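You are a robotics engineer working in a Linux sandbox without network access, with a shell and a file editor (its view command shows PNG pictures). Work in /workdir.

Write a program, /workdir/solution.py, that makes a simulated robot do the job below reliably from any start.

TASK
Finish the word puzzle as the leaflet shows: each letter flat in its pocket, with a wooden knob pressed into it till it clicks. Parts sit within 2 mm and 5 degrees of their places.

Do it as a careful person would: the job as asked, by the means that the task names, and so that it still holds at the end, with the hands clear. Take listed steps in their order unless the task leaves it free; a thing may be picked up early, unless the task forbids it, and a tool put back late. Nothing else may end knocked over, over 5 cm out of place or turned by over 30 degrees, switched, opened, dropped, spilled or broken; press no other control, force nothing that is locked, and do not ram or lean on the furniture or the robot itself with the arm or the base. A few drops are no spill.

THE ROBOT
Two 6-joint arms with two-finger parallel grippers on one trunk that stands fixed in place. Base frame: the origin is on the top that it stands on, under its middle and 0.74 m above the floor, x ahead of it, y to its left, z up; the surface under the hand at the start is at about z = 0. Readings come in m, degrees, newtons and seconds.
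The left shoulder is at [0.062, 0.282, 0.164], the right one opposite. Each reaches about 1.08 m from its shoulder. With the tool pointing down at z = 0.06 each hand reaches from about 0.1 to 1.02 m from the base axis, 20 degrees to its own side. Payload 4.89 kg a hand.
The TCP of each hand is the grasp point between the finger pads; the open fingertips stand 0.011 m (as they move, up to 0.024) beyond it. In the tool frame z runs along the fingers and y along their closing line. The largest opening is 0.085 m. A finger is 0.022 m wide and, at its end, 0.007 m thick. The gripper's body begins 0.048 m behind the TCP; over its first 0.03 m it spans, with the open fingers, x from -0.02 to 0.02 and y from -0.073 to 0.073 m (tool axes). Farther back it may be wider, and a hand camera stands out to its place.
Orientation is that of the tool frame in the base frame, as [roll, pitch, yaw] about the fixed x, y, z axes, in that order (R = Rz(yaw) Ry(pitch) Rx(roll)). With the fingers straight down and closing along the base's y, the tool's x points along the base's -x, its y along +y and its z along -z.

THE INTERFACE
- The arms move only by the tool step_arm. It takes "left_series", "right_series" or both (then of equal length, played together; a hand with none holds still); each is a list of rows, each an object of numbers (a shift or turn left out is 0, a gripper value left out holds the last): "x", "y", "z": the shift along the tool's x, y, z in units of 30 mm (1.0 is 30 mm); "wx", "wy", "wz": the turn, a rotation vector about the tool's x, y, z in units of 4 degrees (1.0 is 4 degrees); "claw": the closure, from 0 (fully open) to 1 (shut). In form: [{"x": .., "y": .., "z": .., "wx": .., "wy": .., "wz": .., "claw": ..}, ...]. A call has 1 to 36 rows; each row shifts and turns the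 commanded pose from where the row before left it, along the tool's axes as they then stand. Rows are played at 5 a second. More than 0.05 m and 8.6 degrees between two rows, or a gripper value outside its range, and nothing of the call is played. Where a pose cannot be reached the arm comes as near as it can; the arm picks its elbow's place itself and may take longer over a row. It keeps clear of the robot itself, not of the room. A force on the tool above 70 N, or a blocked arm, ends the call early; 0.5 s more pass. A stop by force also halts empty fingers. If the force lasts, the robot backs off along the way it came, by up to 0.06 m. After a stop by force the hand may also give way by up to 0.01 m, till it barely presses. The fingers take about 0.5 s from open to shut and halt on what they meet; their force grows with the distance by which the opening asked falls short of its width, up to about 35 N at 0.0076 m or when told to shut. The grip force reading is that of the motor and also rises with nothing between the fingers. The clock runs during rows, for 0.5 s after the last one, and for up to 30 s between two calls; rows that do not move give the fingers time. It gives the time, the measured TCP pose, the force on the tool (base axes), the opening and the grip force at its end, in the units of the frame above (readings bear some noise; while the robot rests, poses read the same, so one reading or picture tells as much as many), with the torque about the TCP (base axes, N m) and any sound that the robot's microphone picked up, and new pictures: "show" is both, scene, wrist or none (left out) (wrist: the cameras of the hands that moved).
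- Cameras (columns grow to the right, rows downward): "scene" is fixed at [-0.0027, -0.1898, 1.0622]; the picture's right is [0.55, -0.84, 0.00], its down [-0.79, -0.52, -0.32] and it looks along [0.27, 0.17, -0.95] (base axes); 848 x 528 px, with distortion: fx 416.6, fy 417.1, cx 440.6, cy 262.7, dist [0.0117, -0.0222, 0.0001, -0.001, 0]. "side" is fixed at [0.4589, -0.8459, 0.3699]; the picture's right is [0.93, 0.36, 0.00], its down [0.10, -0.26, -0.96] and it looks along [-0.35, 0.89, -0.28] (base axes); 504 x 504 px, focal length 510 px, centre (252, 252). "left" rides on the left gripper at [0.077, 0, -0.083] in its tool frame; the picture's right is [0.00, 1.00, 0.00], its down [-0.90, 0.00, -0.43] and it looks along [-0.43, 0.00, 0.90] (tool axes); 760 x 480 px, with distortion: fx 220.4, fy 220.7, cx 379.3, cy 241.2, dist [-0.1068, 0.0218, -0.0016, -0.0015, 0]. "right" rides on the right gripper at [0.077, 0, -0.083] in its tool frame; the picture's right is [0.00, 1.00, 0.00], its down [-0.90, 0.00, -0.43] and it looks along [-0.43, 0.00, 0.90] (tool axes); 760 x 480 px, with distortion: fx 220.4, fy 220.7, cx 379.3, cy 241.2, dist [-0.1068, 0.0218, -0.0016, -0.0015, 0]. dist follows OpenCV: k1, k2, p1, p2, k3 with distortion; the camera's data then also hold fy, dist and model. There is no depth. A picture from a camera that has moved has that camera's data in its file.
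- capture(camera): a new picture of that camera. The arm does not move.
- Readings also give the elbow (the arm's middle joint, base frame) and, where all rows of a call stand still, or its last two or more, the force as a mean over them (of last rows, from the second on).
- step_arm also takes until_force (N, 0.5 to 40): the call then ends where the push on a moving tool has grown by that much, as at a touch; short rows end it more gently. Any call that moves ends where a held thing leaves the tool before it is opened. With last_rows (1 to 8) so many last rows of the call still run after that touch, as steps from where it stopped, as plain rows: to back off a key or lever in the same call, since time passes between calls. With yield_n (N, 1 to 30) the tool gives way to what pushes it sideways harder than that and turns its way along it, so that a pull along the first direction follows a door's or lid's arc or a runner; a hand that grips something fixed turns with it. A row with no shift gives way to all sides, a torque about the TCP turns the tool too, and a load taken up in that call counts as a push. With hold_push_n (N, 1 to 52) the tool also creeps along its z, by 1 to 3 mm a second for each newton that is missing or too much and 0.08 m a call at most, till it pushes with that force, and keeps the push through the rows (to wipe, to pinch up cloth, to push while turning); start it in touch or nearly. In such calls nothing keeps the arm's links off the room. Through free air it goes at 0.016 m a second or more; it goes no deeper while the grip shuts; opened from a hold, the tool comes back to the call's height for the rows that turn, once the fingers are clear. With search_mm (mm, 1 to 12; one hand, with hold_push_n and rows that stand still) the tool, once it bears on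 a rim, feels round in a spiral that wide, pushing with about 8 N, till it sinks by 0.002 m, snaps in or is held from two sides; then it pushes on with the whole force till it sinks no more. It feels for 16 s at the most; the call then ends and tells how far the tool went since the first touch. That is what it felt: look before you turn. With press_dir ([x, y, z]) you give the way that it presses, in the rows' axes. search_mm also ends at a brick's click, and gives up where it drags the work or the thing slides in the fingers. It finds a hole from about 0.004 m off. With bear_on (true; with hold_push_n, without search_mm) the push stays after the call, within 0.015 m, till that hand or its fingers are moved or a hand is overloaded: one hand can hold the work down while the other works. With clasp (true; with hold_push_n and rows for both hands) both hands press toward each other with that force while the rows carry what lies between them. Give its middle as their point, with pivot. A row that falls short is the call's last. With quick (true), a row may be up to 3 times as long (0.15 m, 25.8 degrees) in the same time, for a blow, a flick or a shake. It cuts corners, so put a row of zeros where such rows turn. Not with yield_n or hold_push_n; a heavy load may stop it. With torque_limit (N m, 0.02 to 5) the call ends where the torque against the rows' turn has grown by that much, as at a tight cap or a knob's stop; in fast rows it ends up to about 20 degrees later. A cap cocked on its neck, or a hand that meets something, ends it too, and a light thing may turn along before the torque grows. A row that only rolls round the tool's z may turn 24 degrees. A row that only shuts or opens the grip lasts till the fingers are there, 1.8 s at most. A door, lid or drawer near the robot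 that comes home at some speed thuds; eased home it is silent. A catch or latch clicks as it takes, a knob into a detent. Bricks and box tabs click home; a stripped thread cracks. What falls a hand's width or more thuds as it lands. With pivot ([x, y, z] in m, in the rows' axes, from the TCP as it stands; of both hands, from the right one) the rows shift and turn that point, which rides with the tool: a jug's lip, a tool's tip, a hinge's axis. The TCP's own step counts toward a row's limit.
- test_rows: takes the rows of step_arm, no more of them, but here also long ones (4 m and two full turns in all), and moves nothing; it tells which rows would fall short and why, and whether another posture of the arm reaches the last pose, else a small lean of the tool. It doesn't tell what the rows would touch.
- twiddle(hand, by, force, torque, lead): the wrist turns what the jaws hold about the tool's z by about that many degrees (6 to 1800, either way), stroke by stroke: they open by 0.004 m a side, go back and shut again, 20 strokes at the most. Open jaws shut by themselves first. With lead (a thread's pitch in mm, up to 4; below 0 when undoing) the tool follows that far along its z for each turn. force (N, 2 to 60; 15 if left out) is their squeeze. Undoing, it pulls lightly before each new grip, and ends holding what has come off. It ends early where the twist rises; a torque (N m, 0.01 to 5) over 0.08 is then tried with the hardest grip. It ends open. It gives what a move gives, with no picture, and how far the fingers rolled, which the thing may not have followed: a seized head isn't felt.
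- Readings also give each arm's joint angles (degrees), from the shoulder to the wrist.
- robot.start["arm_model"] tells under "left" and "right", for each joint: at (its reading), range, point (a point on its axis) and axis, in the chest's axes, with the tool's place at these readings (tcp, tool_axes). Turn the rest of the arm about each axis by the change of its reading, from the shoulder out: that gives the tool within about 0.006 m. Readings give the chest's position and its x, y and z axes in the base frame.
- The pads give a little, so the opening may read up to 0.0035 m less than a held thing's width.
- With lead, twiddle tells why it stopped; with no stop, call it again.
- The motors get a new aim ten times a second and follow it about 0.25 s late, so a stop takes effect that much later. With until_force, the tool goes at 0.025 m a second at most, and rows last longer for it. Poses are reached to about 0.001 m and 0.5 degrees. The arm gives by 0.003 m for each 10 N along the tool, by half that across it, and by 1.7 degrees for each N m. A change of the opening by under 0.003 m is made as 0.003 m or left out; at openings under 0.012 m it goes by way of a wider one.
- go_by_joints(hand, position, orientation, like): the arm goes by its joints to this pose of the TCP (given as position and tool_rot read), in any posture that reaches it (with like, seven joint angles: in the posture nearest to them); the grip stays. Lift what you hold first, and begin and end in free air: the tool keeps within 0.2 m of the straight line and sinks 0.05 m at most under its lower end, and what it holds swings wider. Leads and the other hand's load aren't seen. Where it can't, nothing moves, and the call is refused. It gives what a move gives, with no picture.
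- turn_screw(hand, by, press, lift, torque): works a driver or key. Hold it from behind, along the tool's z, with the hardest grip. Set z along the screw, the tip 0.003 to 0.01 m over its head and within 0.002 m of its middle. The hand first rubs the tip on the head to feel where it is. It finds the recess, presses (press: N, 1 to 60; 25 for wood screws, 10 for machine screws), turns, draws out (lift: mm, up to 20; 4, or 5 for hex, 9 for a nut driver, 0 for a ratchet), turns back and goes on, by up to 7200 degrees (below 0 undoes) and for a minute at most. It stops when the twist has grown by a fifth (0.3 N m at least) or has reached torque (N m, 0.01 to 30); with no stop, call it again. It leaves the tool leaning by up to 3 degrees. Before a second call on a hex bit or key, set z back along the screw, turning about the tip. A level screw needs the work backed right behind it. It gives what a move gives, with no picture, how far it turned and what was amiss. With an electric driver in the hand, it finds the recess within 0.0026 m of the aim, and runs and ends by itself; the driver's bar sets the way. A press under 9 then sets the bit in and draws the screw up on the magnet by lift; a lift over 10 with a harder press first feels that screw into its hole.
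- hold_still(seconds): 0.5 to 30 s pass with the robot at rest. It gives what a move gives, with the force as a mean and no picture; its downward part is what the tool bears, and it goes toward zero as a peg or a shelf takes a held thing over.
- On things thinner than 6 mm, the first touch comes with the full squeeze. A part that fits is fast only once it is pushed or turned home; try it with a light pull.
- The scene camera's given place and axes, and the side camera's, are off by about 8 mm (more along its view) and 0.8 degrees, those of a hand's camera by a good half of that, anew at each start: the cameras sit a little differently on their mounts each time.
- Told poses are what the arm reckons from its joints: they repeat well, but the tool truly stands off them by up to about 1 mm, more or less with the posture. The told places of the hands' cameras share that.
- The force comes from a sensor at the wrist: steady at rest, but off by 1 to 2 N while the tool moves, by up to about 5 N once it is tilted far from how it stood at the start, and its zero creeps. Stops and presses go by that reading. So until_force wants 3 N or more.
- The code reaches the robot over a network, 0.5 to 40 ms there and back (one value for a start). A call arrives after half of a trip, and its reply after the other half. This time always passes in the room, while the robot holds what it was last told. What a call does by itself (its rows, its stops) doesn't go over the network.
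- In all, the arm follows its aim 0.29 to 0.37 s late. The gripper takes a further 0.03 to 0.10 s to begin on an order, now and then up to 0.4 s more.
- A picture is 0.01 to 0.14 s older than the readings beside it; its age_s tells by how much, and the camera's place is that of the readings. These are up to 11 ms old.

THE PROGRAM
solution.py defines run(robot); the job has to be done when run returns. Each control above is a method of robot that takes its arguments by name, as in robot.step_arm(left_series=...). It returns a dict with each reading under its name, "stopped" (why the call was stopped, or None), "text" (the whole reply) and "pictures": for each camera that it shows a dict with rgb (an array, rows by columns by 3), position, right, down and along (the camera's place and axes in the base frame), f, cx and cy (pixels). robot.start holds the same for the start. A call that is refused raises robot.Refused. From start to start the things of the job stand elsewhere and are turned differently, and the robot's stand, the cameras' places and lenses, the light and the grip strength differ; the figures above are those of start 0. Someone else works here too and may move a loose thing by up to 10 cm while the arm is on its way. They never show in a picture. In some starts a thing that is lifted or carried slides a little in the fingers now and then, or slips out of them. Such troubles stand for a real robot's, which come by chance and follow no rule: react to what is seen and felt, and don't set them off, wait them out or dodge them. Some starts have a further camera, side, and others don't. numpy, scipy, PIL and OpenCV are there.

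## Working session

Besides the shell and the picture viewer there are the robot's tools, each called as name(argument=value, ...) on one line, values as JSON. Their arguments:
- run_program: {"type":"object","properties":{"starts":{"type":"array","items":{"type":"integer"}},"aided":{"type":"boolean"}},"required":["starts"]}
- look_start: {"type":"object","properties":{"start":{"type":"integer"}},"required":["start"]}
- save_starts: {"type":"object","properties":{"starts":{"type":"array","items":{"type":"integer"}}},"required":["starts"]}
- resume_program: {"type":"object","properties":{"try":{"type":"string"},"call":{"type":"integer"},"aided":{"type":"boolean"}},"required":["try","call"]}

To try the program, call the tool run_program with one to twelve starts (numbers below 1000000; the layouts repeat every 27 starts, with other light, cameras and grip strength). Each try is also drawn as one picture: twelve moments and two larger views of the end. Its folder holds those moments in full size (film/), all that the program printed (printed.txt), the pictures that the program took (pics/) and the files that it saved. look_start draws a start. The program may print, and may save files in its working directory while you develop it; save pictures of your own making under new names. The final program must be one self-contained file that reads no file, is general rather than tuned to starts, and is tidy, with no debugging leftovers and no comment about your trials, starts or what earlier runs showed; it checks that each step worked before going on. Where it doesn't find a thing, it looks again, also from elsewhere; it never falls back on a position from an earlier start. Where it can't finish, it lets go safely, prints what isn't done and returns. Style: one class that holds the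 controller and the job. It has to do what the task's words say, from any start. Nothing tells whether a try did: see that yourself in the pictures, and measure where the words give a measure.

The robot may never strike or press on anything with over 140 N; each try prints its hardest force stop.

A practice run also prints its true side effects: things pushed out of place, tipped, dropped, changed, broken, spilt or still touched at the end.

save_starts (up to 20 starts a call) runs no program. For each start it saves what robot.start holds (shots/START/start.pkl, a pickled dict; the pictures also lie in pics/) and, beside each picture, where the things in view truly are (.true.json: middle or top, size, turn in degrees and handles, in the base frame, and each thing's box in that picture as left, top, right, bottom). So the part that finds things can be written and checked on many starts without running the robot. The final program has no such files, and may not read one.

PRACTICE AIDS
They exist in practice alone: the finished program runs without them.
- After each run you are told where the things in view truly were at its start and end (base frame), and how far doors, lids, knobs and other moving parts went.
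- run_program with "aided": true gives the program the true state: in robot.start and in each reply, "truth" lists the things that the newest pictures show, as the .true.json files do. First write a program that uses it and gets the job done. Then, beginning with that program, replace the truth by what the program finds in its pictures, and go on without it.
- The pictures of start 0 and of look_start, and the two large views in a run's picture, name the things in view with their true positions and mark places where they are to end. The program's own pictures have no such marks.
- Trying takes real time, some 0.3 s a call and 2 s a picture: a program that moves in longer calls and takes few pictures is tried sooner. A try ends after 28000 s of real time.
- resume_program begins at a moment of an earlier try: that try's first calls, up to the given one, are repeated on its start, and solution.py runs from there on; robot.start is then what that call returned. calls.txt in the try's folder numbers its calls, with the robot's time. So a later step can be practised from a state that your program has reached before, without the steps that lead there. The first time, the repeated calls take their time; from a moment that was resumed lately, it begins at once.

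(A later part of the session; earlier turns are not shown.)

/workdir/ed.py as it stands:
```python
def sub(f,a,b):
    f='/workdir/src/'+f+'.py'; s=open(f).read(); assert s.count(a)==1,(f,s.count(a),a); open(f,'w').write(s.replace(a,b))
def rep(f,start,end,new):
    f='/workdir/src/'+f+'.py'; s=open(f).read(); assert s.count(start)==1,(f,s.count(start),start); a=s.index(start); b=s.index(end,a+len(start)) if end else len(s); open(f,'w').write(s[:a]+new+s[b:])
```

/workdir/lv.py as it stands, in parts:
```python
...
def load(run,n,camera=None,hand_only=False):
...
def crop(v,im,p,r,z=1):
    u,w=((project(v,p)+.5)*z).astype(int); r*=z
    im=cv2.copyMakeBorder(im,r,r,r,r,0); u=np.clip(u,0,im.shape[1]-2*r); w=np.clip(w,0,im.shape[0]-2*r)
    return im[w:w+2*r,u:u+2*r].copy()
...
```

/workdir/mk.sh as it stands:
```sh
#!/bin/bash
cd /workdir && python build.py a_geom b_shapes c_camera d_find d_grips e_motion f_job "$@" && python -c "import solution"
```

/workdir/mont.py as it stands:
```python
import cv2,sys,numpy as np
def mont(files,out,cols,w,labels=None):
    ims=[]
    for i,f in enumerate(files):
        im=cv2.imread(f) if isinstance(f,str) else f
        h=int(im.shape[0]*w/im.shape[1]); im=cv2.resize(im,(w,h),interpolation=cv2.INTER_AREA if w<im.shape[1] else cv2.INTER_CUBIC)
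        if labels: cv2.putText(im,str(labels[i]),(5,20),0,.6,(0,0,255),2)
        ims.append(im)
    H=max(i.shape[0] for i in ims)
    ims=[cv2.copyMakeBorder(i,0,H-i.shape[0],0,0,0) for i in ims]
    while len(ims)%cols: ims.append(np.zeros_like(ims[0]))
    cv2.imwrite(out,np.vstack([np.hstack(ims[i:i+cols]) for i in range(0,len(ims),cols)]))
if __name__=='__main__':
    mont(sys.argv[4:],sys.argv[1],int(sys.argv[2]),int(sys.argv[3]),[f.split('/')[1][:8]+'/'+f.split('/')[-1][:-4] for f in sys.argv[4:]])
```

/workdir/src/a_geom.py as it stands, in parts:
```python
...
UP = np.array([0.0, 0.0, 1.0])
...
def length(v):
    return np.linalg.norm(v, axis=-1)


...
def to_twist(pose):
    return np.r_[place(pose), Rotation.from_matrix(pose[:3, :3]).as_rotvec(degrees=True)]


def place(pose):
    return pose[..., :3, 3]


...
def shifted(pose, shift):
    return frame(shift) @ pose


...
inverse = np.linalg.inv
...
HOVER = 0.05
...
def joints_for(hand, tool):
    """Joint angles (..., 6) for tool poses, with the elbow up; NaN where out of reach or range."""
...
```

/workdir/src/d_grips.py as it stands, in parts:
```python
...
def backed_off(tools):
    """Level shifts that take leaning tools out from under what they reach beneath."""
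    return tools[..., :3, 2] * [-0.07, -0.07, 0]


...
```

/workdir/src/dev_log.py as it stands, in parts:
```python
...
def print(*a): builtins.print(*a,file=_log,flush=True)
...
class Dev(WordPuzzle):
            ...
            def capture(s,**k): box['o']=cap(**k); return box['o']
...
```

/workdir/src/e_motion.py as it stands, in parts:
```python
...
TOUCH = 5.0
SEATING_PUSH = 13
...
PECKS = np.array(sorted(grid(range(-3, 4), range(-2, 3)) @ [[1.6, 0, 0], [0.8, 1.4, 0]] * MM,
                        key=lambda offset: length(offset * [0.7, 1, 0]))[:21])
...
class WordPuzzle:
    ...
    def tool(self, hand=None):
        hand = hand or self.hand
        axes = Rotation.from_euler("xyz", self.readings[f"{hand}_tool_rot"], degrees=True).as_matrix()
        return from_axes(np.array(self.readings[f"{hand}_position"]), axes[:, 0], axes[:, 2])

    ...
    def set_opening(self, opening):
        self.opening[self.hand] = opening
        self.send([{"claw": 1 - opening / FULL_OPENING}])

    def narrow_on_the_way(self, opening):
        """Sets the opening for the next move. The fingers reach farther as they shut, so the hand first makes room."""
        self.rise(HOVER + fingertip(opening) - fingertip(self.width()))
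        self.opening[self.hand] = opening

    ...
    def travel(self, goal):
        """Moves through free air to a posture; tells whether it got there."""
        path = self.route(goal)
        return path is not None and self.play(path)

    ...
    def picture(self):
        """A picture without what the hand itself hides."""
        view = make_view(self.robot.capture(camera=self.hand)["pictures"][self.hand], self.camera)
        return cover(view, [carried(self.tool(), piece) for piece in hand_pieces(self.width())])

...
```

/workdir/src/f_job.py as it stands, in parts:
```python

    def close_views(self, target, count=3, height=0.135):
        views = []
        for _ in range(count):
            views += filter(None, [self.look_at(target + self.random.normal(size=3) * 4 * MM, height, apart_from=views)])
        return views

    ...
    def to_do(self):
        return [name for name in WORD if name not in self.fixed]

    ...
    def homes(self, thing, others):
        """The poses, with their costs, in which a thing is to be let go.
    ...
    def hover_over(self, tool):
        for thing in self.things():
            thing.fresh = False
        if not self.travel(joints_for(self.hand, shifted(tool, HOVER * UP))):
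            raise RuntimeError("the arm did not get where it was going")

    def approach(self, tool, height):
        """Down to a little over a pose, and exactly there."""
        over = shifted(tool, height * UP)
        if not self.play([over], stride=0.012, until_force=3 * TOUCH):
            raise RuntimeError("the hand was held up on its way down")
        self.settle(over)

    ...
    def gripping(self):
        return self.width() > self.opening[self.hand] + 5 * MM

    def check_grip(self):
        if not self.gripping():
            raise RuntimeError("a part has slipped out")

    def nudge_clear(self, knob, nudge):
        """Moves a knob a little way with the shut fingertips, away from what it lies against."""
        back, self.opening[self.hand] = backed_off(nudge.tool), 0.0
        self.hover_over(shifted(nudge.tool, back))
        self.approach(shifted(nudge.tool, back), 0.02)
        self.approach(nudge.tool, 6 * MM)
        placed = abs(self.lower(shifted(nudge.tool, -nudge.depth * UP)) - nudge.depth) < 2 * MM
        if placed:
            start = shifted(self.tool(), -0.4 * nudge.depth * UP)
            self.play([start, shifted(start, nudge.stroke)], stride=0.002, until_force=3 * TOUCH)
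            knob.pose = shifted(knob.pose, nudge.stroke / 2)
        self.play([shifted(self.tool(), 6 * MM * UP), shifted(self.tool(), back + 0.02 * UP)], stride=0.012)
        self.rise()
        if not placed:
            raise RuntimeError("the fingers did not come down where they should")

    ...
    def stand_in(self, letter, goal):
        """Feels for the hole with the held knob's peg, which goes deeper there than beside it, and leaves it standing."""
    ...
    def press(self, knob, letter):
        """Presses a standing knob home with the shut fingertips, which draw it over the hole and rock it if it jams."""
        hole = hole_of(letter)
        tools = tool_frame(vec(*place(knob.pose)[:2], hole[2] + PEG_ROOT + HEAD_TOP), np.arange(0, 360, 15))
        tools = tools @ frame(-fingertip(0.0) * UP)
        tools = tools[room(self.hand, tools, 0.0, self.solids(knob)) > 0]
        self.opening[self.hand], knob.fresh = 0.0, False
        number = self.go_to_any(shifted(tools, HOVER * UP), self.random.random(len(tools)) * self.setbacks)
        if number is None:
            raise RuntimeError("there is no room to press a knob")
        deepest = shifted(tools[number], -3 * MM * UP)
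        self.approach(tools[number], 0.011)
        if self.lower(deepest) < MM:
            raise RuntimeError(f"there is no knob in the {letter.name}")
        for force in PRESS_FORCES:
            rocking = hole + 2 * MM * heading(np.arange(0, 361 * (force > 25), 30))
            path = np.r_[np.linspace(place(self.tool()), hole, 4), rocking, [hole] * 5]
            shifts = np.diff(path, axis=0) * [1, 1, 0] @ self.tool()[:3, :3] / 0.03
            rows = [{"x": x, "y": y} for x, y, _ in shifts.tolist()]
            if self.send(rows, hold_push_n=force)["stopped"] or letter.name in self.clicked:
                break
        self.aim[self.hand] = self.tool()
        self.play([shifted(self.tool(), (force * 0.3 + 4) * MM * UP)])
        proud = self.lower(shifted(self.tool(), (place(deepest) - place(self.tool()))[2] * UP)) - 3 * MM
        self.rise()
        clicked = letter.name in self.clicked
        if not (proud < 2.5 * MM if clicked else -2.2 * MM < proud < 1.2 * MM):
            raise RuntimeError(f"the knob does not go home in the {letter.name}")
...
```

```bash
cd /workdir && cp -r src src_bak9 && cat > e60.py <<'EOF'
from ed import *
sub('f_job','count=3, height=0.135','count=3, height=0.138')
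sub('f_job','''        if not self.travel(joints_for(self.hand, shifted(tool, HOVER * UP))):
            raise''','''        if not self.travel(joints_for(self.hand, shifted(tool, HOVER * UP))):
            self.check_grip()
            raise''')
sub('f_job','''until_force=3 * TOUCH):
            raise RuntimeError("the hand was held up''','''until_force=3 * TOUCH):
            self.check_grip()
            raise RuntimeError("the hand was held up''')
sub('f_job','        if not self.gripping():\n            raise RuntimeError("a part has slipped out")','        if self.held and not self.gripping():\n            raise RuntimeError("a part has slipped out")')
sub('f_job','''        self.opening[self.hand] = opening
        self.hover_over(tool)
        views, shape''','''        self.narrow_on_the_way(opening)
        self.hover_over(tool)
        views, shape''')
sub('f_job','''        back, self.opening[self.hand] = backed_off(nudge.tool), 0.0
''','''        back = backed_off(nudge.tool)
        self.narrow_on_the_way(0.0)
''')
sub('f_job','''        self.opening[self.hand], knob.fresh = 0.0, False
''','''        knob.fresh = False
        self.narrow_on_the_way(0.0)
''')
sub('f_job','''["stopped"] or letter.name in self.clicked:''','''["stopped"] or (letter.name in self.clicked and force > SEATING_PUSH):''')
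EOF
python e60.py && ./mk.sh dev_log && ls runs | tail -15 && cat u30.py && cat lv.py && cat u54.py && cat xp.py
```

```text
040_start168
040_start169
040_start26
041_start170
041_start171
041_start172
041_start173
041_start174
041_start175
041_start176
041_start177
041_start178
041_start179
041_start180
041_start181
from sets import *
# replan at a logged moment: u30.py RUN n name
run,n,name=sys.argv[1],int(sys.argv[2]),sys.argv[3]
d=meta(run,n)
c=WordPuzzle.__new__(WordPuzzle)
for k in ('cameras','flats','knobs','fixed','furniture','hand'): setattr(c,k,d[k])
c.setbacks=0; c.failed_grips=[]; c.random=np.random.default_rng(0)
th=c.flats[name] if name in WORD else min(c.knobs,key=lambda k:length(middle(k)[:2]-np.array(eval(name))*1e-3))
o=c.solids(th)
def show(w):
    if not w: return None
    g=w[0]; con=carried(inverse(g.tool),middle(th)[None])[0]
    return f"az{yaw(g.tool):.0f} lean{-dip_of(g.tool):.0f} w{g.width*1e3:.1f} open{g.opening*1e3:.1f} cost{g.cost:.1f} low z {carried(g.tool,finger_points(g.width))[:,2].min()*1e3:.1f} tcp {place(inverse(th.pose)@g.tool)*1e3}"
print('home',show(c.way_home(th,o)))
for h in MIRROR: print(h,show(c.way_aside(h,th,o)), th.name=='knob' and [n and (n.stroke*1e3,dip_of(n.tool)) for n in (roll(h,th,o),shove(h,th,o))])
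# view saved pictures of a dev run: lv.py RUN n [n..]
import sys,pickle,cv2,numpy as np
src=''.join(open(f'/workdir/src/{p}.py').read() for p in ('a_geom','b_shapes','c_camera','d_find','d_grips','e_motion','f_job'))
exec(compile(src,'src','exec'))
from mont import mont
np.set_printoptions(precision=2,suppress=True,linewidth=200)
def load(run,n,camera=None,hand_only=False):
    d=pickle.load(open(f'/workdir/runs/{run}/v_{n:03d}.pkl','rb'))
    if d['pic']['rgb'].ndim<3: d['pic']['rgb']=cv2.imdecode(d['pic']['rgb'],1)
    v=make_view(d['pic'],camera or d['camera'])
    pieces=[carried(d['tool'],p) for p in hand_pieces(d['w'])]
    if not hand_only:
        pieces+=capsule_pieces(STAND,np.s_[:])+capsule_pieces(arm_capsules(d['hand'],d['q'],FULL_OPENING),np.s_[:5])+capsule_pieces(arm_capsules(OTHER[d['hand']],PARKED,FULL_OPENING),np.s_[:5])
        pieces+=[carried(k.pose,1.15*KNOB_POINTS) for k in d['fixed'].values()]+[p for b in d['furniture'] if b.half[1]<.9 for p in solid_pieces(b)]
    v=cover(v,pieces); v.d=d
    return v
def loads(run,ns):
    V=[load(run,ns[0])]; return V+[load(run,n,V[0].camera) for n in ns[1:]]
def draw(v,items,z=1):
    im=v.d['pic']['rgb'][...,::-1].copy()
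    if z!=1: im=cv2.resize(im,None,fx=z,fy=z,interpolation=cv2.INTER_CUBIC)
    for sh,pose in items:
        for u in project(v,contour(SHAPES[sh] if isinstance(sh,str) else sh,pose,place(eye_pose(v)))[0]):
            cv2.circle(im,tuple(np.round((u+.5)*z-.5).astype(int)),0 if z<3 else 1,(255,0,255),-1)
    return im
def crop(v,im,p,r,z=1):
    u,w=((project(v,p)+.5)*z).astype(int); r*=z
    im=cv2.copyMakeBorder(im,r,r,r,r,0); u=np.clip(u,0,im.shape[1]-2*r); w=np.clip(w,0,im.shape[0]-2*r)
    return im[w:w+2*r,u:u+2*r].copy()
if __name__=='__main__':
    run=sys.argv[1]; ns=[int(a) for a in sys.argv[2:] if ',' not in a]; at=[np.array(eval(a))*1e-3 for a in sys.argv[2:] if ',' in a]
    V=loads(run,ns)
    if at:
        r=int(at[0][3]*1e3) if len(at[0])>3 else 80
        mont([crop(v,draw(v,[],3),at[0][:3],r,3) for v in V],'v/a.png',min(len(V),4),350,ns)
    else: mont([draw(v,[]) for v in V],'v/a.png',min(len(V),2),640,ns)
from lv import *
T=[]
for run,n,p in [('041_start172',75,(.14,.39)),('041_start172',77,(.14,.39)),('041_start172',79,(.14,.39)),('041_start181',83,(.266,.012)),('041_start181',84,(.266,.012)),('041_start181',95,(.44,-.07)),('041_start181',96,(.44,-.07)),('041_start181',97,(.44,-.07))]:
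    v=load(run,n); im=v.d['pic']['rgb'][...,::-1].copy()
    t=cv2.resize(crop(v,im,np.array([*p,.01]),130),(460,460)); cv2.putText(t,run[-3:]+' '+str(n),(5,25),0,0.9,(255,0,0),2); T.append(t)
cv2.imwrite('/tmp/a.png',np.vstack([np.hstack(T[i:i+4]) for i in (0,4)]))
# xp.py RUN N [expfile]: build a solution that restores the state saved with picture N (resume at the call printed)
import sys,pickle,base64,zlib,subprocess
run,n=sys.argv[1],int(sys.argv[2])
d=pickle.load(open(f'runs/{run}/v_{n:03d}.pkl','rb')); d.pop('pic')
caps=[l.split()[0] for l in open(f'runs/{run}/calls.txt') if 'capture' in l]
first=min(int(f[2:5]) for f in __import__('os').listdir(f'runs/{run}') if f.startswith('v_'))
ns=len([f for f in __import__('os').listdir(f'runs/{run}') if f.startswith('v_')])
subprocess.run(['./mk.sh','dev_log'],check=True)
s=open('solution.py').read()+f'''
import base64,zlib
_S=pickle.loads(zlib.decompress(base64.b64decode({base64.b64encode(zlib.compress(pickle.dumps(d)))!r})))
def restore(robot):
    c=Dev(robot); d=_S; c.hand=d['hand']; c.cameras.update(d.get('cameras',{{}})); c.cameras[c.hand]=d['camera']; c.n={n}+1
    for k in ('flats','knobs','fixed','furniture','held'): setattr(c,k,d[k])
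    c.opening[c.hand]=0.0 if c.held else d['w']
    if c.held: c.load=carried(c.held.pose,points_of(c.held.thing.name))
    return c
def run(robot):
    c=restore(robot); t=time.process_time()
    try: experiment(c)
    except Exception: print(traceback.format_exc()); builtins.print('CRASH',traceback.format_exc()[-300:])
    builtins.print('done',''.join(c.fixed),'t',c.readings['time_s'],'pics',c.n)
'''+(open(sys.argv[3]).read() if len(sys.argv)>3 else 'def experiment(c): c.resume()\n')
open('solution.py','w').write(s); print('resume at call',caps[n-first+len(caps)-ns])
```

```bash
cd /workdir && grep -v "lower short\|send until" runs/041_start172/log.txt | cut -c1-190 | tail -75 | head -60
```

```text
take right Y(438.4,-0.1,-0.0 y174.4 d0.0 r-0.0) az84 lean0 w15.5 open27.5 cost0.4 v70
    holds w15.5 [ 0.  -0.1 -0.3 -0.1 -0.1 -0.2]
 <look 0.95> <look 0.96>    in hand v71 w15.5 [ 0.6 -1.2 -0.  -0.4  0.   0.3] Y(262.8,112.5,54.3 y-89.4 d-0.2 r-0.5) 
    board [0.1 0.  0. ] az-180 lean-0 [248.3 113.5  34.6]
inspect [270.  113.3  12. ] v72-74 t537.2
    Y(264.1,112.9,5.0 y-89.6 d-0.0 r0.0) seated 
inspect [165.5 416.6   7.3] v75-77 t549.9
    Y(264.1,112.9,5.0 y-89.6 d-0.0 r0.0) seated 
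    knob(135.9,391.2,8.3 y-31.3 d7.4)  
Setback at the Y: no grip can be had on a part.
inspect [142.7 387.1   7.2] v78-80 t559.9
    Y(264.1,112.9,5.0 y-89.6 d-0.0 r0.0) seated 
    knob(135.7,391.1,8.3 y-32.0 d6.8)  
Setback at the Y: no grip can be had on a part.
inspect [142.4 386.9   7.3] v81-83 t569.7
    Y(264.1,112.9,5.0 y-89.6 d-0.0 r0.0) seated 
    knob(135.9,391.3,8.2 y-32.0 d7.0)  
Setback at the Y: no grip can be had on a part.
inspect [142.6 387.1   7.2] v84-86 t579.4
    Y(264.1,112.9,5.0 y-89.6 d-0.0 r0.0) seated 
    knob(135.8,391.3,8.2 y-31.6 d6.8)  
Setback at the Y: no grip can be had on a part.
inspect [142.6 387.1   7.3] v87-89 t590.7
    Y(264.1,112.9,5.0 y-89.6 d-0.0 r0.0) seated 
    knob(135.8,391.3,7.9 y-32.2 d6.5)  
Setback at the Y: no grip can be had on a part.
inspect [142.5 387.1   7. ] v90-92 t599.5
    Y(264.1,112.9,5.0 y-89.6 d-0.0 r0.0) seated 
    knob(136.0,391.4,8.0 y-33.0 d6.9)  
Setback at the Y: no grip can be had on a part.
inspect [142.7 387.1   7. ] v93-95 t605.5
    Y(264.1,112.9,5.0 y-89.6 d-0.0 r0.0) seated 
    knob(135.7,391.5,7.9 y-32.3 d6.8)  
Setback at the Y: no grip can be had on a part.
inspect [142.4 387.2   7. ] v96-98 t614.5
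    Y(264.1,112.9,5.0 y-89.6 d-0.0 r0.0) seated 
    knob(135.9,391.2,8.1 y-32.1 d6.9)  
Setback at the Y: no grip can be had on a part.
inspect [142.7 387.    7.1] v99-101 t624.8
    Y(264.1,112.9,5.0 y-89.6 d-0.0 r0.0) seated 
    knob(135.7,391.1,7.9 y-31.6 d7.3)  
Setback at the Y: no grip can be had on a part.
inspect [142.5 387.    6.9] v102-104 t634.4
    Y(264.1,112.9,5.0 y-89.6 d-0.0 r0.0) seated 
    knob(135.8,391.0,8.1 y-31.4 d7.5)  
Setback at the Y: no grip can be had on a part.
inspect [142.6 386.9   7. ] v105-107 t644.1
    Y(264.1,112.9,5.0 y-89.6 d-0.0 r0.0) seated 
    knob(135.8,391.4,8.0 y-31.9 d7.4)  
Setback at the Y: no grip can be had on a part.
inspect [142.5 387.2   7. ] v108-110 t653.8
    Y(264.1,112.9,5.0 y-89.6 d-0.0 r0.0) seated 
    knob(135.7,391.2,8.2 y-31.6 d7.2)  
Setback at the Y: no grip can be had on a part.
inspect [142.5 387.1   7.2] v111-113 t663.3
    Y(264.1,112.9,5.0 y-89.6 d-0.0 r0.0) seated 
    knob(135.8,391.0,8.0 y-30.8 d7.8)  
Setback at the Y: no grip can be had on a part.
inspect [142.6 386.9   7. ] v114-116 t669.1
    Y(264.1,112.9,5.0 y-89.6 d-0.0 r0.0) seated 
```

```bash
cd /workdir && grep -v "lower short\|send until" runs/041_start172/log.txt | cut -c1-190 | grep -n -B3 -A8 "knob(1[3-7].\..,[34]" | head -70; cat > u55.py <<'EOF'
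from lv import *
T=[]
for run,n,p in [('041_start172',75,(.14,.39)),('041_start172',76,(.14,.39)),('041_start172',77,(.14,.39)),('041_start172',79,(.14,.39))]:
    v=load(run,n); im=v.d['pic']['rgb'][...,::-1].copy()
    t=cv2.resize(crop(v,im,np.array([*p,.01]),150),(560,560)); cv2.putText(t,run[-3:]+' '+str(n),(5,25),0,0.9,(255,0,0),2); T.append(t)
cv2.imwrite('/tmp/a.png',np.vstack([np.hstack(T[i:i+2]) for i in (0,2)]))
EOF
python u55.py
```

```text
38-    L(263.6,258.3,5.0 y-90.0 d-0.0 r0.0) seated 
39-inspect [173.  408.9   7. ] v35-37 t239.6
40-    L(263.6,258.3,5.0 y-90.0 d-0.0 r0.0) seated 
41:    knob(179.0,415.0,7.8 y-150.2 d6.8)  
42:take right knob(179.0,415.0,7.8 y-150.2 d6.8) az10 lean-20 w15.0 open27.0 cost5.2 v38
43-Setback at the L: the grip is not the one planned.
44-inspect [172.  411.6   6.8] v39-41 t272.1
45:    knob(171.2,421.7,8.2 y-144.6 d6.3)  
46:take right knob(171.2,421.7,8.2 y-144.6 d6.3) az175 lean52 w15.0 open27.0 cost10.4 v42
47-Setback at the L: the grip is not the one planned.
48-inspect [385.  438.9   7. ] v43-45 t296.1
49-    knob(386.7,436.5,7.7 y104.7 d7.0)  
50-take right knob(386.7,436.5,7.7 y104.7 d7.0) az105 lean58 w15.0 open27.0 cost5.4 v46
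51-    holds w14.5 [ 0.3 -0.   0.1  0.2  0.   0.3]
52- <look 0.78> <look 0.20>    in hand v47 w14.5 [0.2 0.4 0.  0.  0.1 1. ] knob(254.3,259.0,88.6 y-165.2 d89.1) 
53-    board [-0.1 -0.5 -0.1] az104 lean-25 [251.5 272.   54.6]
54-    send hold_push_n=13 |  |  [251.7 272.6  53.5] w14.5 [-2.4 -2.4 10. ]
--
96-    Y(264.1,112.9,5.0 y-89.6 d-0.0 r0.0) seated 
97-inspect [165.5 416.6   7.3] v75-77 t549.9
98-    Y(264.1,112.9,5.0 y-89.6 d-0.0 r0.0) seated 
99:    knob(135.9,391.2,8.3 y-31.3 d7.4)  
100-Setback at the Y: no grip can be had on a part.
101-inspect [142.7 387.1   7.2] v78-80 t559.9
102-    Y(264.1,112.9,5.0 y-89.6 d-0.0 r0.0) seated 
103:    knob(135.7,391.1,8.3 y-32.0 d6.8)  
104-Setback at the Y: no grip can be had on a part.
105-inspect [142.4 386.9   7.3] v81-83 t569.7
106-    Y(264.1,112.9,5.0 y-89.6 d-0.0 r0.0) seated 
107:    knob(135.9,391.3,8.2 y-32.0 d7.0)  
108-Setback at the Y: no grip can be had on a part.
109-inspect [142.6 387.1   7.2] v84-86 t579.4
110-    Y(264.1,112.9,5.0 y-89.6 d-0.0 r0.0) seated 
111:    knob(135.8,391.3,8.2 y-31.6 d6.8)  
112-Setback at the Y: no grip can be had on a part.
113-inspect [142.6 387.1   7.3] v87-89 t590.7
114-    Y(264.1,112.9,5.0 y-89.6 d-0.0 r0.0) seated 
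115:    knob(135.8,391.3,7.9 y-32.2 d6.5)  
116-Setback at the Y: no grip can be had on a part.
117-inspect [142.5 387.1   7. ] v90-92 t599.5
118-    Y(264.1,112.9,5.0 y-89.6 d-0.0 r0.0) seated 
119:    knob(136.0,391.4,8.0 y-33.0 d6.9)  
120-Setback at the Y: no grip can be had on a part.
121-inspect [142.7 387.1   7. ] v93-95 t605.5
122-    Y(264.1,112.9,5.0 y-89.6 d-0.0 r0.0) seated 
123:    knob(135.7,391.5,7.9 y-32.3 d6.8)  
124-Setback at the Y: no grip can be had on a part.
125-inspect [142.4 387.2   7. ] v96-98 t614.5
126-    Y(264.1,112.9,5.0 y-89.6 d-0.0 r0.0) seated 
127:    knob(135.9,391.2,8.1 y-32.1 d6.9)  
128-Setback at the Y: no grip can be had on a part.
129-inspect [142.7 387.    7.1] v99-101 t624.8
130-    Y(264.1,112.9,5.0 y-89.6 d-0.0 r0.0) seated 
131:    knob(135.7,391.1,7.9 y-31.6 d7.3)  
132-Setback at the Y: no grip can be had on a part.
133-inspect [142.5 387.    6.9] v102-104 t634.4
134-    Y(264.1,112.9,5.0 y-89.6 d-0.0 r0.0) seated 
135:    knob(135.8,391.0,8.1 y-31.4 d7.5)  
136-Setback at the Y: no grip can be had on a part.
137-inspect [142.6 386.9   7. ] v105-107 t644.1
138-    Y(264.1,112.9,5.0 y-89.6 d-0.0 r0.0) seated 
139:    knob(135.8,391.4,8.0 y-31.9 d7.4)  
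140-Setback at the Y: no grip can be had on a part.
141-inspect [142.5 387.2   7. ] v108-110 t653.8
142-    Y(264.1,112.9,5.0 y-89.6 d-0.0 r0.0) seated 
143:    knob(135.7,391.2,8.2 y-31.6 d7.2)  
144-Setback at the Y: no grip can be had on a part.
145-inspect [142.5 387.1   7.2] v111-113 t663.3
146-    Y(264.1,112.9,5.0 y-89.6 d-0.0 r0.0) seated 
147:    knob(135.8,391.0,8.0 y-30.8 d7.8)  
```

View /tmp/a.png

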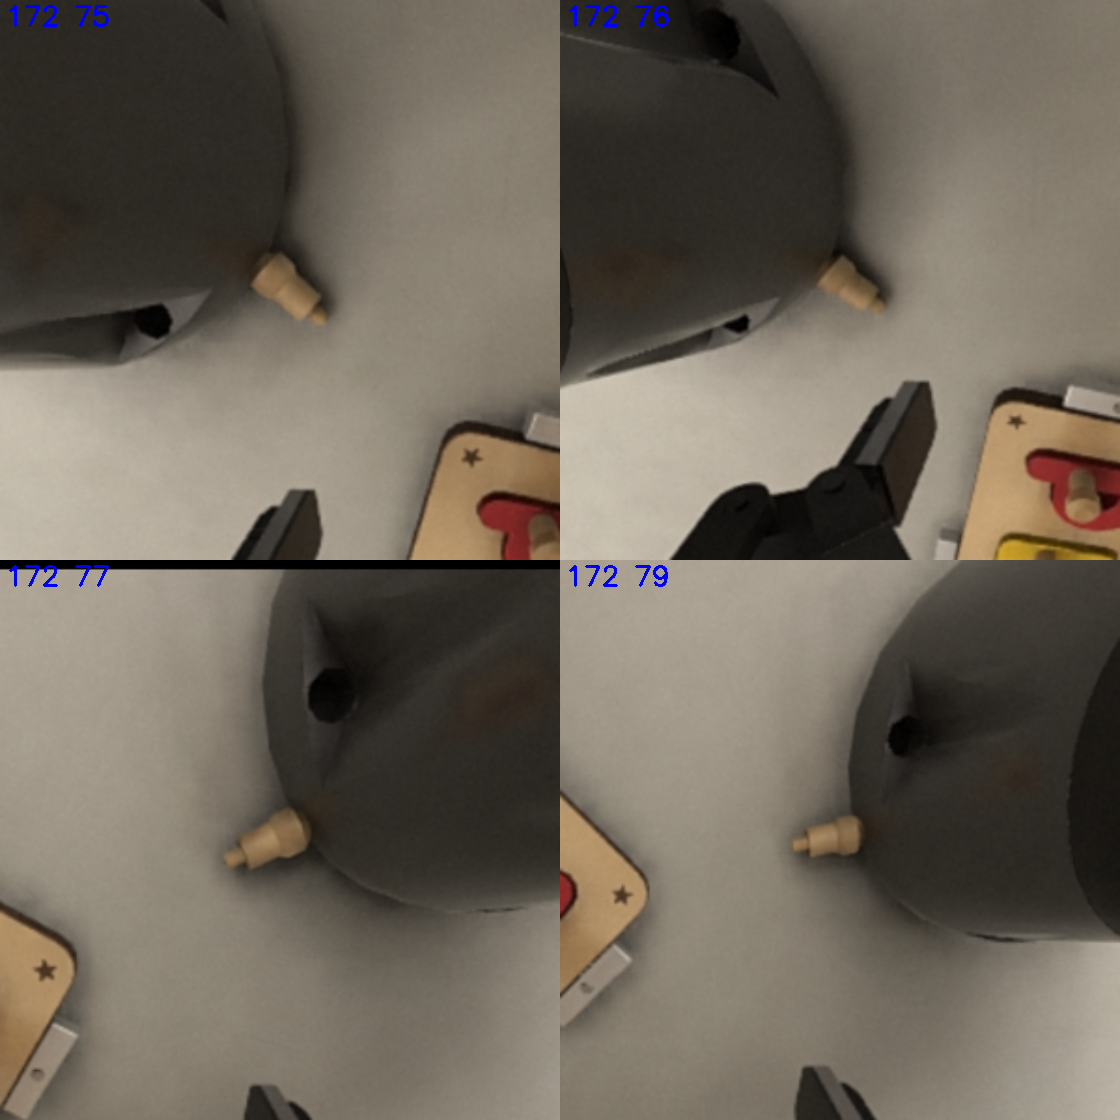

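```bash
cd /workdir && grep -n "does not find" runs/041_start181/log.txt runs/041_start173/log.txt; for r in 181 173; do n=$(grep -n "does not find" runs/041_start$r/log.txt | head -1 | cut -d: -f1); sed -n "$((n-75)),$((n+4))p" runs/041_start$r/log.txt | grep -v "lower short" | awk 'NR<22 || NR>44' | cut -c1-170; echo; done
```

```text
runs/041_start181/log.txt:243:Setback at the Y: the peg does not find the hole of the Y.
runs/041_start173/log.txt:334:Setback at the Y: the peg does not find the hole of the Y.
inspect [439.4 -59.5   6.7] v79-81 t571.7
    knob(439.9,-52.0,7.9 y-89.9 d7.0)  
take right knob(439.9,-52.0,7.9 y-89.9 d7.0) az-90 lean52 w15.0 open27.0 cost3.1 v82
    holds w14.4 [ 1.2  0.   0.6 -0.1 -0.2  0.2]
 <look 0.80> <look 0.94>    in hand v83 w14.4 [ 0.1 -1.6 -0.4  0.   3.7  1. ] knob(266.4,11.8,88.3 y-167.5 d86.0) 
    board [-0.4  0.1 -0.1] az29 lean-28 [277.7  22.3  55. ]
    send until_force=5.0 | touch |  [284.7  22.5  55.4] w14.4 [-3.   1.1  1.7]
    send until_force=5.0 | touch |  [284.8  22.6  55.4] w14.4 [-3.3  1.2  1.9]
    send until_force=5.0 | touch |  [278.1  23.2  55.2] w14.4 [-2.4  0.8  1.5]
    send until_force=5.0 | touch |  [278.1  23.2  55.2] w14.4 [-2.5  0.9  1.5]
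    send until_force=5.0 | touch |  [276.6  21.5  55.2] w14.4 [-2.9  0.6  2.5]
    send until_force=5.0 | touch |  [276.7  21.6  55.3] w14.4 [-2.8  1.4  1.9]
    send until_force=5.0 | touch |  [279.   22.9  55.3] w14.4 [-2.6  1.   1.7]
    send until_force=5.0 | touch |  [279.   22.9  55.2] w14.4 [-2.5  1.   1.7]
    send until_force=5.0 | touch |  [276.6  23.4  55.4] w14.4 [-2.5  0.7  1.6]
    send until_force=5.0 | touch |  [276.6  23.5  55.4] w14.4 [-3.1  0.   1.4]
    send until_force=5.0 | touch |  [278.   20.6  55.1] w14.4 [-2.7  0.1  2.1]
    send until_force=5.0 | touch |  [278.   20.7  55.1] w14.4 [-2.6  0.7  2.2]
    send until_force=5.0 | touch |  [277.8  24.   55.2] w14.4 [-2.   1.   1.5]
    send until_force=5.0 | touch |  [277.8  24.1  55.2] w14.4 [-2.3  1.2  1.6]
    send until_force=5.0 | touch |  [279.   21.4  57.8] w14.4 [-2.6  1.3  1.7]
    send until_force=5.0 | touch |  [278.1  25.7  54.6] w14.4 [-2.6  0.8  2.3]
    send until_force=5.0 | touch |  [280.3  20.9  55.2] w14.4 [-3.3  0.4  0.6]
    send until_force=5.0 | touch |  [280.4  21.1  55. ] w14.4 [-3.1  0.6  1.4]
    send until_force=5.0 | touch |  [273.5  18.8  55.2] w14.4 [-2.   1.4  1.2]
    send until_force=5.0 | touch |  [273.6  18.9  55.1] w14.4 [-2.7  1.1  1.1]
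    send until_force=5.0 | touch |  [281.   25.5  54.9] w14.4 [-3.   0.4  0.4]
    send until_force=5.0 | touch |  [281.1  25.6  54.8] w14.4 [-2.7  0.6  1.5]
Setback at the Y: the peg does not find the hole of the Y.
    send until_force=5.0 | touch |  [440.  -39.2  55. ] w14.4 [-3.4  0.9  2.9]
inspect [271.3  12.8  10.5] v84-86 t751.4
scan 8 P(267.1,221.0,5.0 y-90.4 d-0.0 r0.0) L(266.1,157.6,5.0 y-91.2 d-0.0 r0.0) A(266.2,77.2,5.0 y-90.4 d-0.0 r0.0) block(385.9,109.1,-0.0 y-90.0 d-0.0 r-0.0) Y(435.0,-7

    send until_force=5.0 | touch |  [350.  -58.5  26.2] w28.9 [0.4 0.7 1. ]
inspect [350.5 -59.4   6.4] v115-117 t827.8
    knob(353.8,-66.8,7.7 y119.1 d6.4)  
take right knob(353.8,-66.8,7.7 y119.1 d6.4) az119 lean52 w15.0 open27.0 cost3.2 v118
    holds w14.4 [ 0.3  0.   0.8  0.2 -0.3 -0.3]
 <look 0.75> <look 0.84>    in hand v119 w14.4 [ 1.   0.6 -0.5  0.   6.4  0.8] knob(216.6,14.2,86.1 y127.6 d83.8) 
    board [-0.   0.1 -0.1] az-45 lean-26 [226.3   3.6  55.5]
    send until_force=5.0 | touch |  [231.9   3.7  55.5] w14.4 [-0.8  1.2  1.7]
    send until_force=5.0 | touch |  [232.1   3.6  55.5] w14.4 [-0.8  1.2  2.1]
    send until_force=5.0 | touch |  [226.4   3.9  55.4] w14.4 [-0.7  1.   1.6]
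    send until_force=5.0 | touch |  [226.4   3.8  55.4] w14.4 [-1.1  1.3  1.5]
    send until_force=5.0 | touch |  [224.9   5.   54.9] w14.4 [-1.4  1.5  1.7]
    send until_force=5.0 | touch |  [224.9   5.   54.9] w14.4 [-0.9  1.3  1.9]
    send until_force=5.0 | touch |  [227.2   2.7  57.6] w14.4 [-0.9  1.5  1.7]
    send until_force=5.0 | touch |  [227.2   2.7  57.6] w14.4 [-1.2  1.5  1.8]
    send until_force=5.0 | touch |  [226.7   5.1  57.4] w14.4 [-0.5  1.3  1.4]
    send until_force=5.0 | touch |  [226.7   5.1  57.4] w14.4 [-0.7  1.4  1.7]
    send until_force=5.0 | touch |  [224.4   3.2  57.6] w14.4 [-0.3  0.9  1.9]
    send until_force=5.0 | touch |  [224.5   3.2  57.6] w14.4 [-0.6  0.9  1.8]
    send until_force=5.0 | touch |  [228.2   4.3  57.7] w14.4 [-0.3  1.2  1.7]
    send until_force=5.0 | touch |  [228.2   4.3  57.7] w14.4 [-0.9  1.6  2. ]
    send until_force=5.0 | touch |  [229.7   4.6  55.5] w14.4 [-1.3  1.5  1.1]
    send until_force=5.0 | touch |  [226.2   0.7  55.7] w14.8 [-0.6  2.   1.2]
    send until_force=5.0 | touch |  [226.3   0.8  55.7] w14.8 [-0.9  1.6  1. ]
    send until_force=5.0 | touch |  [222.2   6.2  55.1] w14.4 [-0.6  1.2  1.2]
    send until_force=5.0 | touch |  [222.4   6.   55.1] w14.4 [-0.8  1.   1.4]
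    send until_force=5.0 | touch |  [230.4   2.5  56.7] w14.4 [-1.1  1.8  1.8]
    send until_force=5.0 | touch |  [230.4   2.4  56.7] w14.4 [-1.2  1.6  1.5]
Setback at the Y: the peg does not find the hole of the Y.
    send until_force=5.0 | touch |  [359.3 -76.4  25.6] w14.4 [-1.   1.4  3.8]
inspect [222.1  13.8  10.5] v120-122 t1013.9
    Y(217.8,14.0,5.0 y-89.0 d-0.0 r0.0) seated 
```

```bash
cd /workdir && python u30.py 041_start172 77 142,387; python u30.py 041_start172 37 173,409; python u30.py 041_start172 41 165,417; grep -n "HELD_KNOB\|HELD_LETTER\|NEAR_LYING\|NEAR_FLAT" src/*.py | head; sed -n 1,60p src/b_shapes.py
```

```text
home None
right az175 lean52 w15.0 open27.0 cost10.4 low z 2.2 tcp [-14.27  10.41  16.26] [None, None]
left az-165 lean52 w15.0 open27.0 cost7.2 low z 4.2 tcp [-14.37   4.47  18.27] [None, None]
home None
right az0 lean-40 w15.0 open27.0 cost5.2 low z 1.0 tcp [11.4   0.   19.81] [None, None]
left az0 lean-40 w15.0 open27.0 cost5.2 low z 1.0 tcp [11.4   0.   19.81] [None, None]
home None
right az10 lean-20 w15.0 open27.0 cost5.2 low z 1.8 tcp [-9.51  2.58 19.76] [None, None]
left az-170 lean52 w15.0 open27.0 cost6.0 low z 1.8 tcp [-11.91   3.59  16.43] [None, None]
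src/c_camera.py:185:NEAR_FLAT = np.array([2 * MM, 2 * MM, 1e-6, 1e-3, 1e-3, 2.0])
src/c_camera.py:186:NEAR_LYING = np.array([0.7 * MM, 0.7 * MM, 0.05 * MM, 1e-3, 0.2, 3.0])
src/c_camera.py:189:HELD_LETTER = np.array([MM, MM, 0.1 * MM, 0.5, 0.5, 2.0])
src/c_camera.py:190:HELD_KNOB = np.array([0.3 * MM, 0.3 * MM, 0.1 * MM, 1e-3, 0.5, 1.0])
src/d_find.py:52:        found.append(rated(fit(views, shape, board @ POCKET[thing.name] @ side, NEAR_FLAT)))
src/f_job.py:200:        pose = fit(views, shape, thing.pose, NEAR_LYING if thing.name == "knob" else NEAR_FLAT, (3, 2, 1.5))
src/f_job.py:256:        freedom = HELD_KNOB if held.thing.name == "knob" else HELD_LETTER
src/f_job.py:440:            return views and agreement(views, SHAPES[name], fit(views, SHAPES[name], home, NEAR_FLAT)) > 0.6


# ---------------------------------------------------------------- the puzzle's parts

WORD = "PLAY"
LETTER_THICKNESS = 11 * MM
STROKE_RADIUS = 7.75 * MM
HOLE_RADIUS = 2.85 * MM
POCKET_RADIUS = 8.75 * MM
POCKET_FLOOR = 5 * MM
BOARD_TOP = 11.2 * MM
BOARD_HALF = np.array([0.145, 0.055])
BLOCK_HALF = np.array([0.095, 0.022, 0.0086])
BOX_HALVES = np.array([[0.065, 0.095, 0.0275], [0.075, 0.1, 0.05]])
LEAFLET_HALF = np.array([0.152, 0.21, 0.04])
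LEAFLET_SLOPE = 60.0
BOWL = np.radians(np.linspace(90, -90, 13))
STROKES = {"P": [[(0, -24.75), (0, 24.75), *vec(12.7 + 17.1 * np.cos(BOWL), 7.9 + 16.85 * np.sin(BOWL)), (0, -9)]],
           "L": [[(0, 24.75), (0, -24.75), (27.7, -24.75)]],
           "A": [[(-20.85, -24.75), (0, 24.75), (20.85, -24.75)], [(-16.3, -14), (16.3, -14)]],
           "Y": [[(-17.85, 24.75), (0, -2.2), (17.85, 24.75)], [(0, -2.2), (0, -24.75)]]}
STROKES = {name: [np.array(line) * MM for line in lines] for name, lines in STROKES.items()}
POCKET = {name: frame(vec(x * MM, 0, POCKET_FLOOR)) for name, x in zip(WORD, (-112.9, -48.85, 32.15, 96.1))}
HOLE = {name: vec(0, y * MM, LETTER_THICKNESS) for name, y in zip(WORD, (-5.9, -8.0, 14.1, -0.15))}
# A letter that has fallen may lie face down, which shows only in a lopsided one. From this dip it tips over.
FACE_UP, FACE_DOWN = np.eye(4), frame(LETTER_THICKNESS * UP, 0, 180)
LOPSIDED = "PL"
TIPPING_DIP = 65.0

# A knob's origin is the middle of its head and its x points to the peg: (x, radius) of head, neck and peg.
KNOB_PROFILE = [np.array(rings) * MM for rings in (
    [(-5.35, 4.7), (-3.3, 6.95), (-1.3, 7.8), (2, 7.9), (3.5, 7.4), (5.5, 6.4)],
    [(5.5, 6.28), (17.4, 6.25)], [(17.4, 3.2), (22, 3.05), (23.7, 1.8)])]
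HEAD_RADIUS = 7.5 * MM
PEG_TIP = 23 * MM
PEG_ROOT = 17.2 * MM
HEAD_TOP = 5 * MM
LYING_DIP = 7.0
KNOB_RINGS = [np.concatenate([vec(x, *(r * heading(np.arange(0, 360, 15))[:, :2].T)) for x, r in rings])
              for rings in KNOB_PROFILE]
KNOB_POINTS = np.concatenate([vec(x, *(r * heading(np.arange(0, 360, 30))[:, :2].T)) for x, r in np.array(
    [(-5, 4.4), (-3, 6.7), (-1, 7.4), (2, 7.4), (5, 6), (9, 5.8), (13, 5.8), (17, 5.7), (20, 2.7), (23, 2.2)]) * MM])


def stroke_outline(lines, radius, filled=False):
    """Closed outlines (n, 3) round strokes: anticlockwise outside, clockwise in holes."""
    pixel, middle = 0.1 * MM, np.array([1600, 700])
    canvas = np.zeros(2 * middle[::-1], np.uint8)
    cv2.polylines(canvas, [np.round(line / pixel + middle).astype(np.int32) for line in lines], False, 1)
    body = cv2.distanceTransform(1 - canvas, cv2.DIST_L2, cv2.DIST_MASK_PRECISE) <= radius / pixel + 0.5
    loops = cv2.findContours(body.astype(np.uint8), cv2.RETR_EXTERNAL if filled else cv2.RETR_LIST,
                             cv2.CHAIN_APPROX_NONE)[0]
    return [vec(*((loop[::-15, 0] - middle) * pixel).T, 0) for loop in loops]


def slab_outline(half, corner):
    return stroke_outline([np.array([[1, 1], [-1, 1], [-1, -1], [1, -1], [1, 1]]) * (half - corner)], corner, True)


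def stencil(loops, angle, step, margin=0.0):
```

```bash
cd /workdir && cat > x20.py <<'EOF'
def experiment(c):
    letter=c.flats[c.to_do[0]]; letter.seated=True
    goals,_=c.homes(c.held.thing,[])
    g=min(goals,key=lambda g:length(to_twist(inverse(g@inverse(c.held.pose))@c.tool())[3:]))
    low=c.lower
    def lower(goal):
        r=low(goal); o=c.robot.capture(camera='right'); T=o.get('truth') or []
        c.picture()
        for t in T:
            if length(np.array(t['centre'][:2])-place(letter.pose)[:2])<.03 and ('knob' in t['name'] or 'blue' in t['name']): print('      ',t['name'],np.array(t['centre'])*1e3,t['yaw'],t['tilt'])
        return r
    c.lower=lower
    globals()['PECKS']=PECKS[:9]
    try: c.stand_in(letter,g)
    except RuntimeError as e: print(e)
EOF
python xp.py 041_start181 83 x20.py
```

```text
resume at call 387
```

resume_program(try="041_start181", call=387, aided=true)

```text
start 181: the program ran to its end; ended at 653 s after 70 calls; force stops 0; side effects: puzzle p knob is still touched; picture: runs/042_start181/film.png
truly, at the start (base frame, m): red letter middle [0.322, -0.123, 0.006], turned -91.0 degrees; yellow letter middle [0.302, 0.384, 0.006], turned 136.0 degrees; green letter middle [0.438, 0.303, 0.006], turned 7.0 degrees; blue letter middle [0.103, -0.008, 0.006], turned 26.0 degrees; wooden knob middle [0.486, -0.01, 0.006], turned -27.0 degrees; wooden knob middle [0.279, -0.015, 0.018], turned 153.0 degrees; wooden knob middle [0.378, 0.235, 0.007], turned -34.0 degrees; wooden knob middle [0.396, -0.166, 0.006], turned 13.0 degrees; brown supply box middle [0.62, 0.63, 0.05], turned -85.0 degrees; leaflet middle [0.627, 0.18, 0.133], turned -95.0 degrees; knob block middle [0.385, 0.11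, 0.009], turned -90.0 degrees; white supply box middle [0.35, 0.61, 0.028], turned -87.0 degrees; puzzle board middle [0.265, 0.11, 0.006], turned -90.0 degrees; white supply box middle [0.61, -0.42, 0.05], turned -92.0 degrees
truly, at the end (base frame, m): red letter middle [0.266, 0.207, 0.011], turned -90.0 degrees; yellow letter middle [0.265, 0.144, 0.011], turned -91.0 degrees; green letter middle [0.266, 0.078, 0.011], turned -90.0 degrees; blue letter middle [0.266, 0.013, 0.011], turned -90.0 degrees; wooden knob middle [0.265, 0.013, 0.029], turned 45.0 degrees; wooden knob middle [0.258, 0.158, 0.024], turned -60.0 degrees; wooden knob middle [0.28, 0.077, 0.024], turned 28.0 degrees; wooden knob middle [0.26, 0.222, 0.024], turned -30.0 degrees; puzzle board middle [0.265, 0.109, 0.006], turned -90.0 degrees; knob block middle [0.385, 0.11, 0.009], turned -90.0 degrees; leaflet middle [0.627, 0.18, 0.133], turned -95.0 degrees; brown supply box middle [0.36, -0.39, 0.028], turned -94.0 degrees
done PLA t 652.9 pics 95
```

```bash
cd /workdir && cut -c1-170 runs/042_start181/log.txt | awk '!/lower short/' | head -60
```

```text
 <look 0.81> <look 0.94>    in hand v84 w14.4 [ 0.2 -1.6 -0.4  0.   3.6  1. ] knob(266.3,11.8,89.1 y-166.8 d86.1) [err [-0.3 -1.4  0.1] tyaw 45.0 tilt 1]
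    board [-0.5  0.3 -0.1] az29 lean-28 [277.8  22.3  55.1]
    send until_force=5.0 | touch |  [283.7  23.   55.4] w14.4 [-2.   0.6  1.9]
    send until_force=5.0 | touch |  [283.8  23.   55.4] w14.4 [-2.3  0.4  2. ]
       blue letter [265.  13.  11.] -90.0 0
       wooden knob [272.  16.  30.] 45.0 4
    send until_force=5.0 | touch |  [278.4  22.7  55.2] w14.4 [-3.1  0.6  1.7]
    send until_force=5.0 | touch |  [278.4  22.8  55.2] w14.4 [-3.3  0.9  1.7]
       blue letter [265.  13.  11.] -90.0 0
       wooden knob [266.  16.  30.] 45.0 4
    send until_force=5.0 | touch |  [276.3  22.2  55. ] w14.4 [-3.1  1.   1.7]
    send until_force=5.0 | touch |  [276.4  22.3  55.1] w14.4 [-2.7  0.8  2. ]
       blue letter [265.  13.  11.] -90.0 0
       wooden knob [265.  15.  30.] 45.0 4
    send until_force=5.0 | touch |  [279.2  23.7  55.2] w14.4 [-2.9  0.9  1.2]
    send until_force=5.0 | touch |  [279.2  23.7  55.2] w14.4 [-3.1  0.5  1.8]
       blue letter [265.  13.  11.] -90.0 0
       wooden knob [268.  16.  30.] 45.0 4
    send until_force=5.0 | touch |  [276.1  23.5  55.2] w14.4 [-2.3  0.9  2.1]
    send until_force=5.0 | touch |  [276.1  23.6  55.2] w14.4 [-2.7  0.6  2. ]
       blue letter [265.  13.  11.] -90.0 0
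       wooden knob [264.  16.  30.] 45.0 4
    send until_force=5.0 | touch |  [278.2  21.3  55.1] w14.4 [-2.6  0.7  2. ]
    send until_force=5.0 | touch |  [278.2  21.3  55.1] w14.4 [-2.3  1.2  2.1]
       blue letter [265.  13.  11.] -90.0 0
       wooden knob [267.  14.  30.] 45.0 4
    send until_force=5.0 | touch |  [278.2  24.4  56.8] w14.4 [-2.3  1.1  1.7]
    send until_force=5.0 | touch |  [278.3  24.5  56.8] w14.4 [-2.4  1.1  2.1]
       blue letter [265.  13.  11.] -90.0 0
       wooden knob [266.  17.  30.] 45.0 2
    send until_force=5.0 | touch |  [279.4  21.7  56.6] w14.4 [-2.9  1.1  1.5]
    send until_force=5.0 | touch |  [279.3  21.7  56.6] w14.4 [-2.8  1.1  1.8]
       blue letter [265.  13.  11.] -90.0 0
       wooden knob [267.  14.  30.] 45.0 2
    send until_force=5.0 | touch |  [275.7  22.6  56.9] w14.4 [-3.1  0.5  2.2]
    send until_force=5.0 | touch |  [275.7  22.6  56.9] w14.4 [-2.9  0.4  2. ]
       blue letter [265.  13.  11.] -90.0 0
       wooden knob [264.  15.  30.] 45.0 2
    send until_force=5.0 | touch |  [276.8  19.9  55.3] w14.4 [-2.7  1.   1.1]
    send until_force=5.0 | touch |  [276.9  20.1  55.2] w14.4 [-2.3  1.1  1.6]
       blue letter [266.  13.  11.] -90.0 0
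       wooden knob [265.  13.  29.] 45.0 4
the peg does not find the hole of the Y
```

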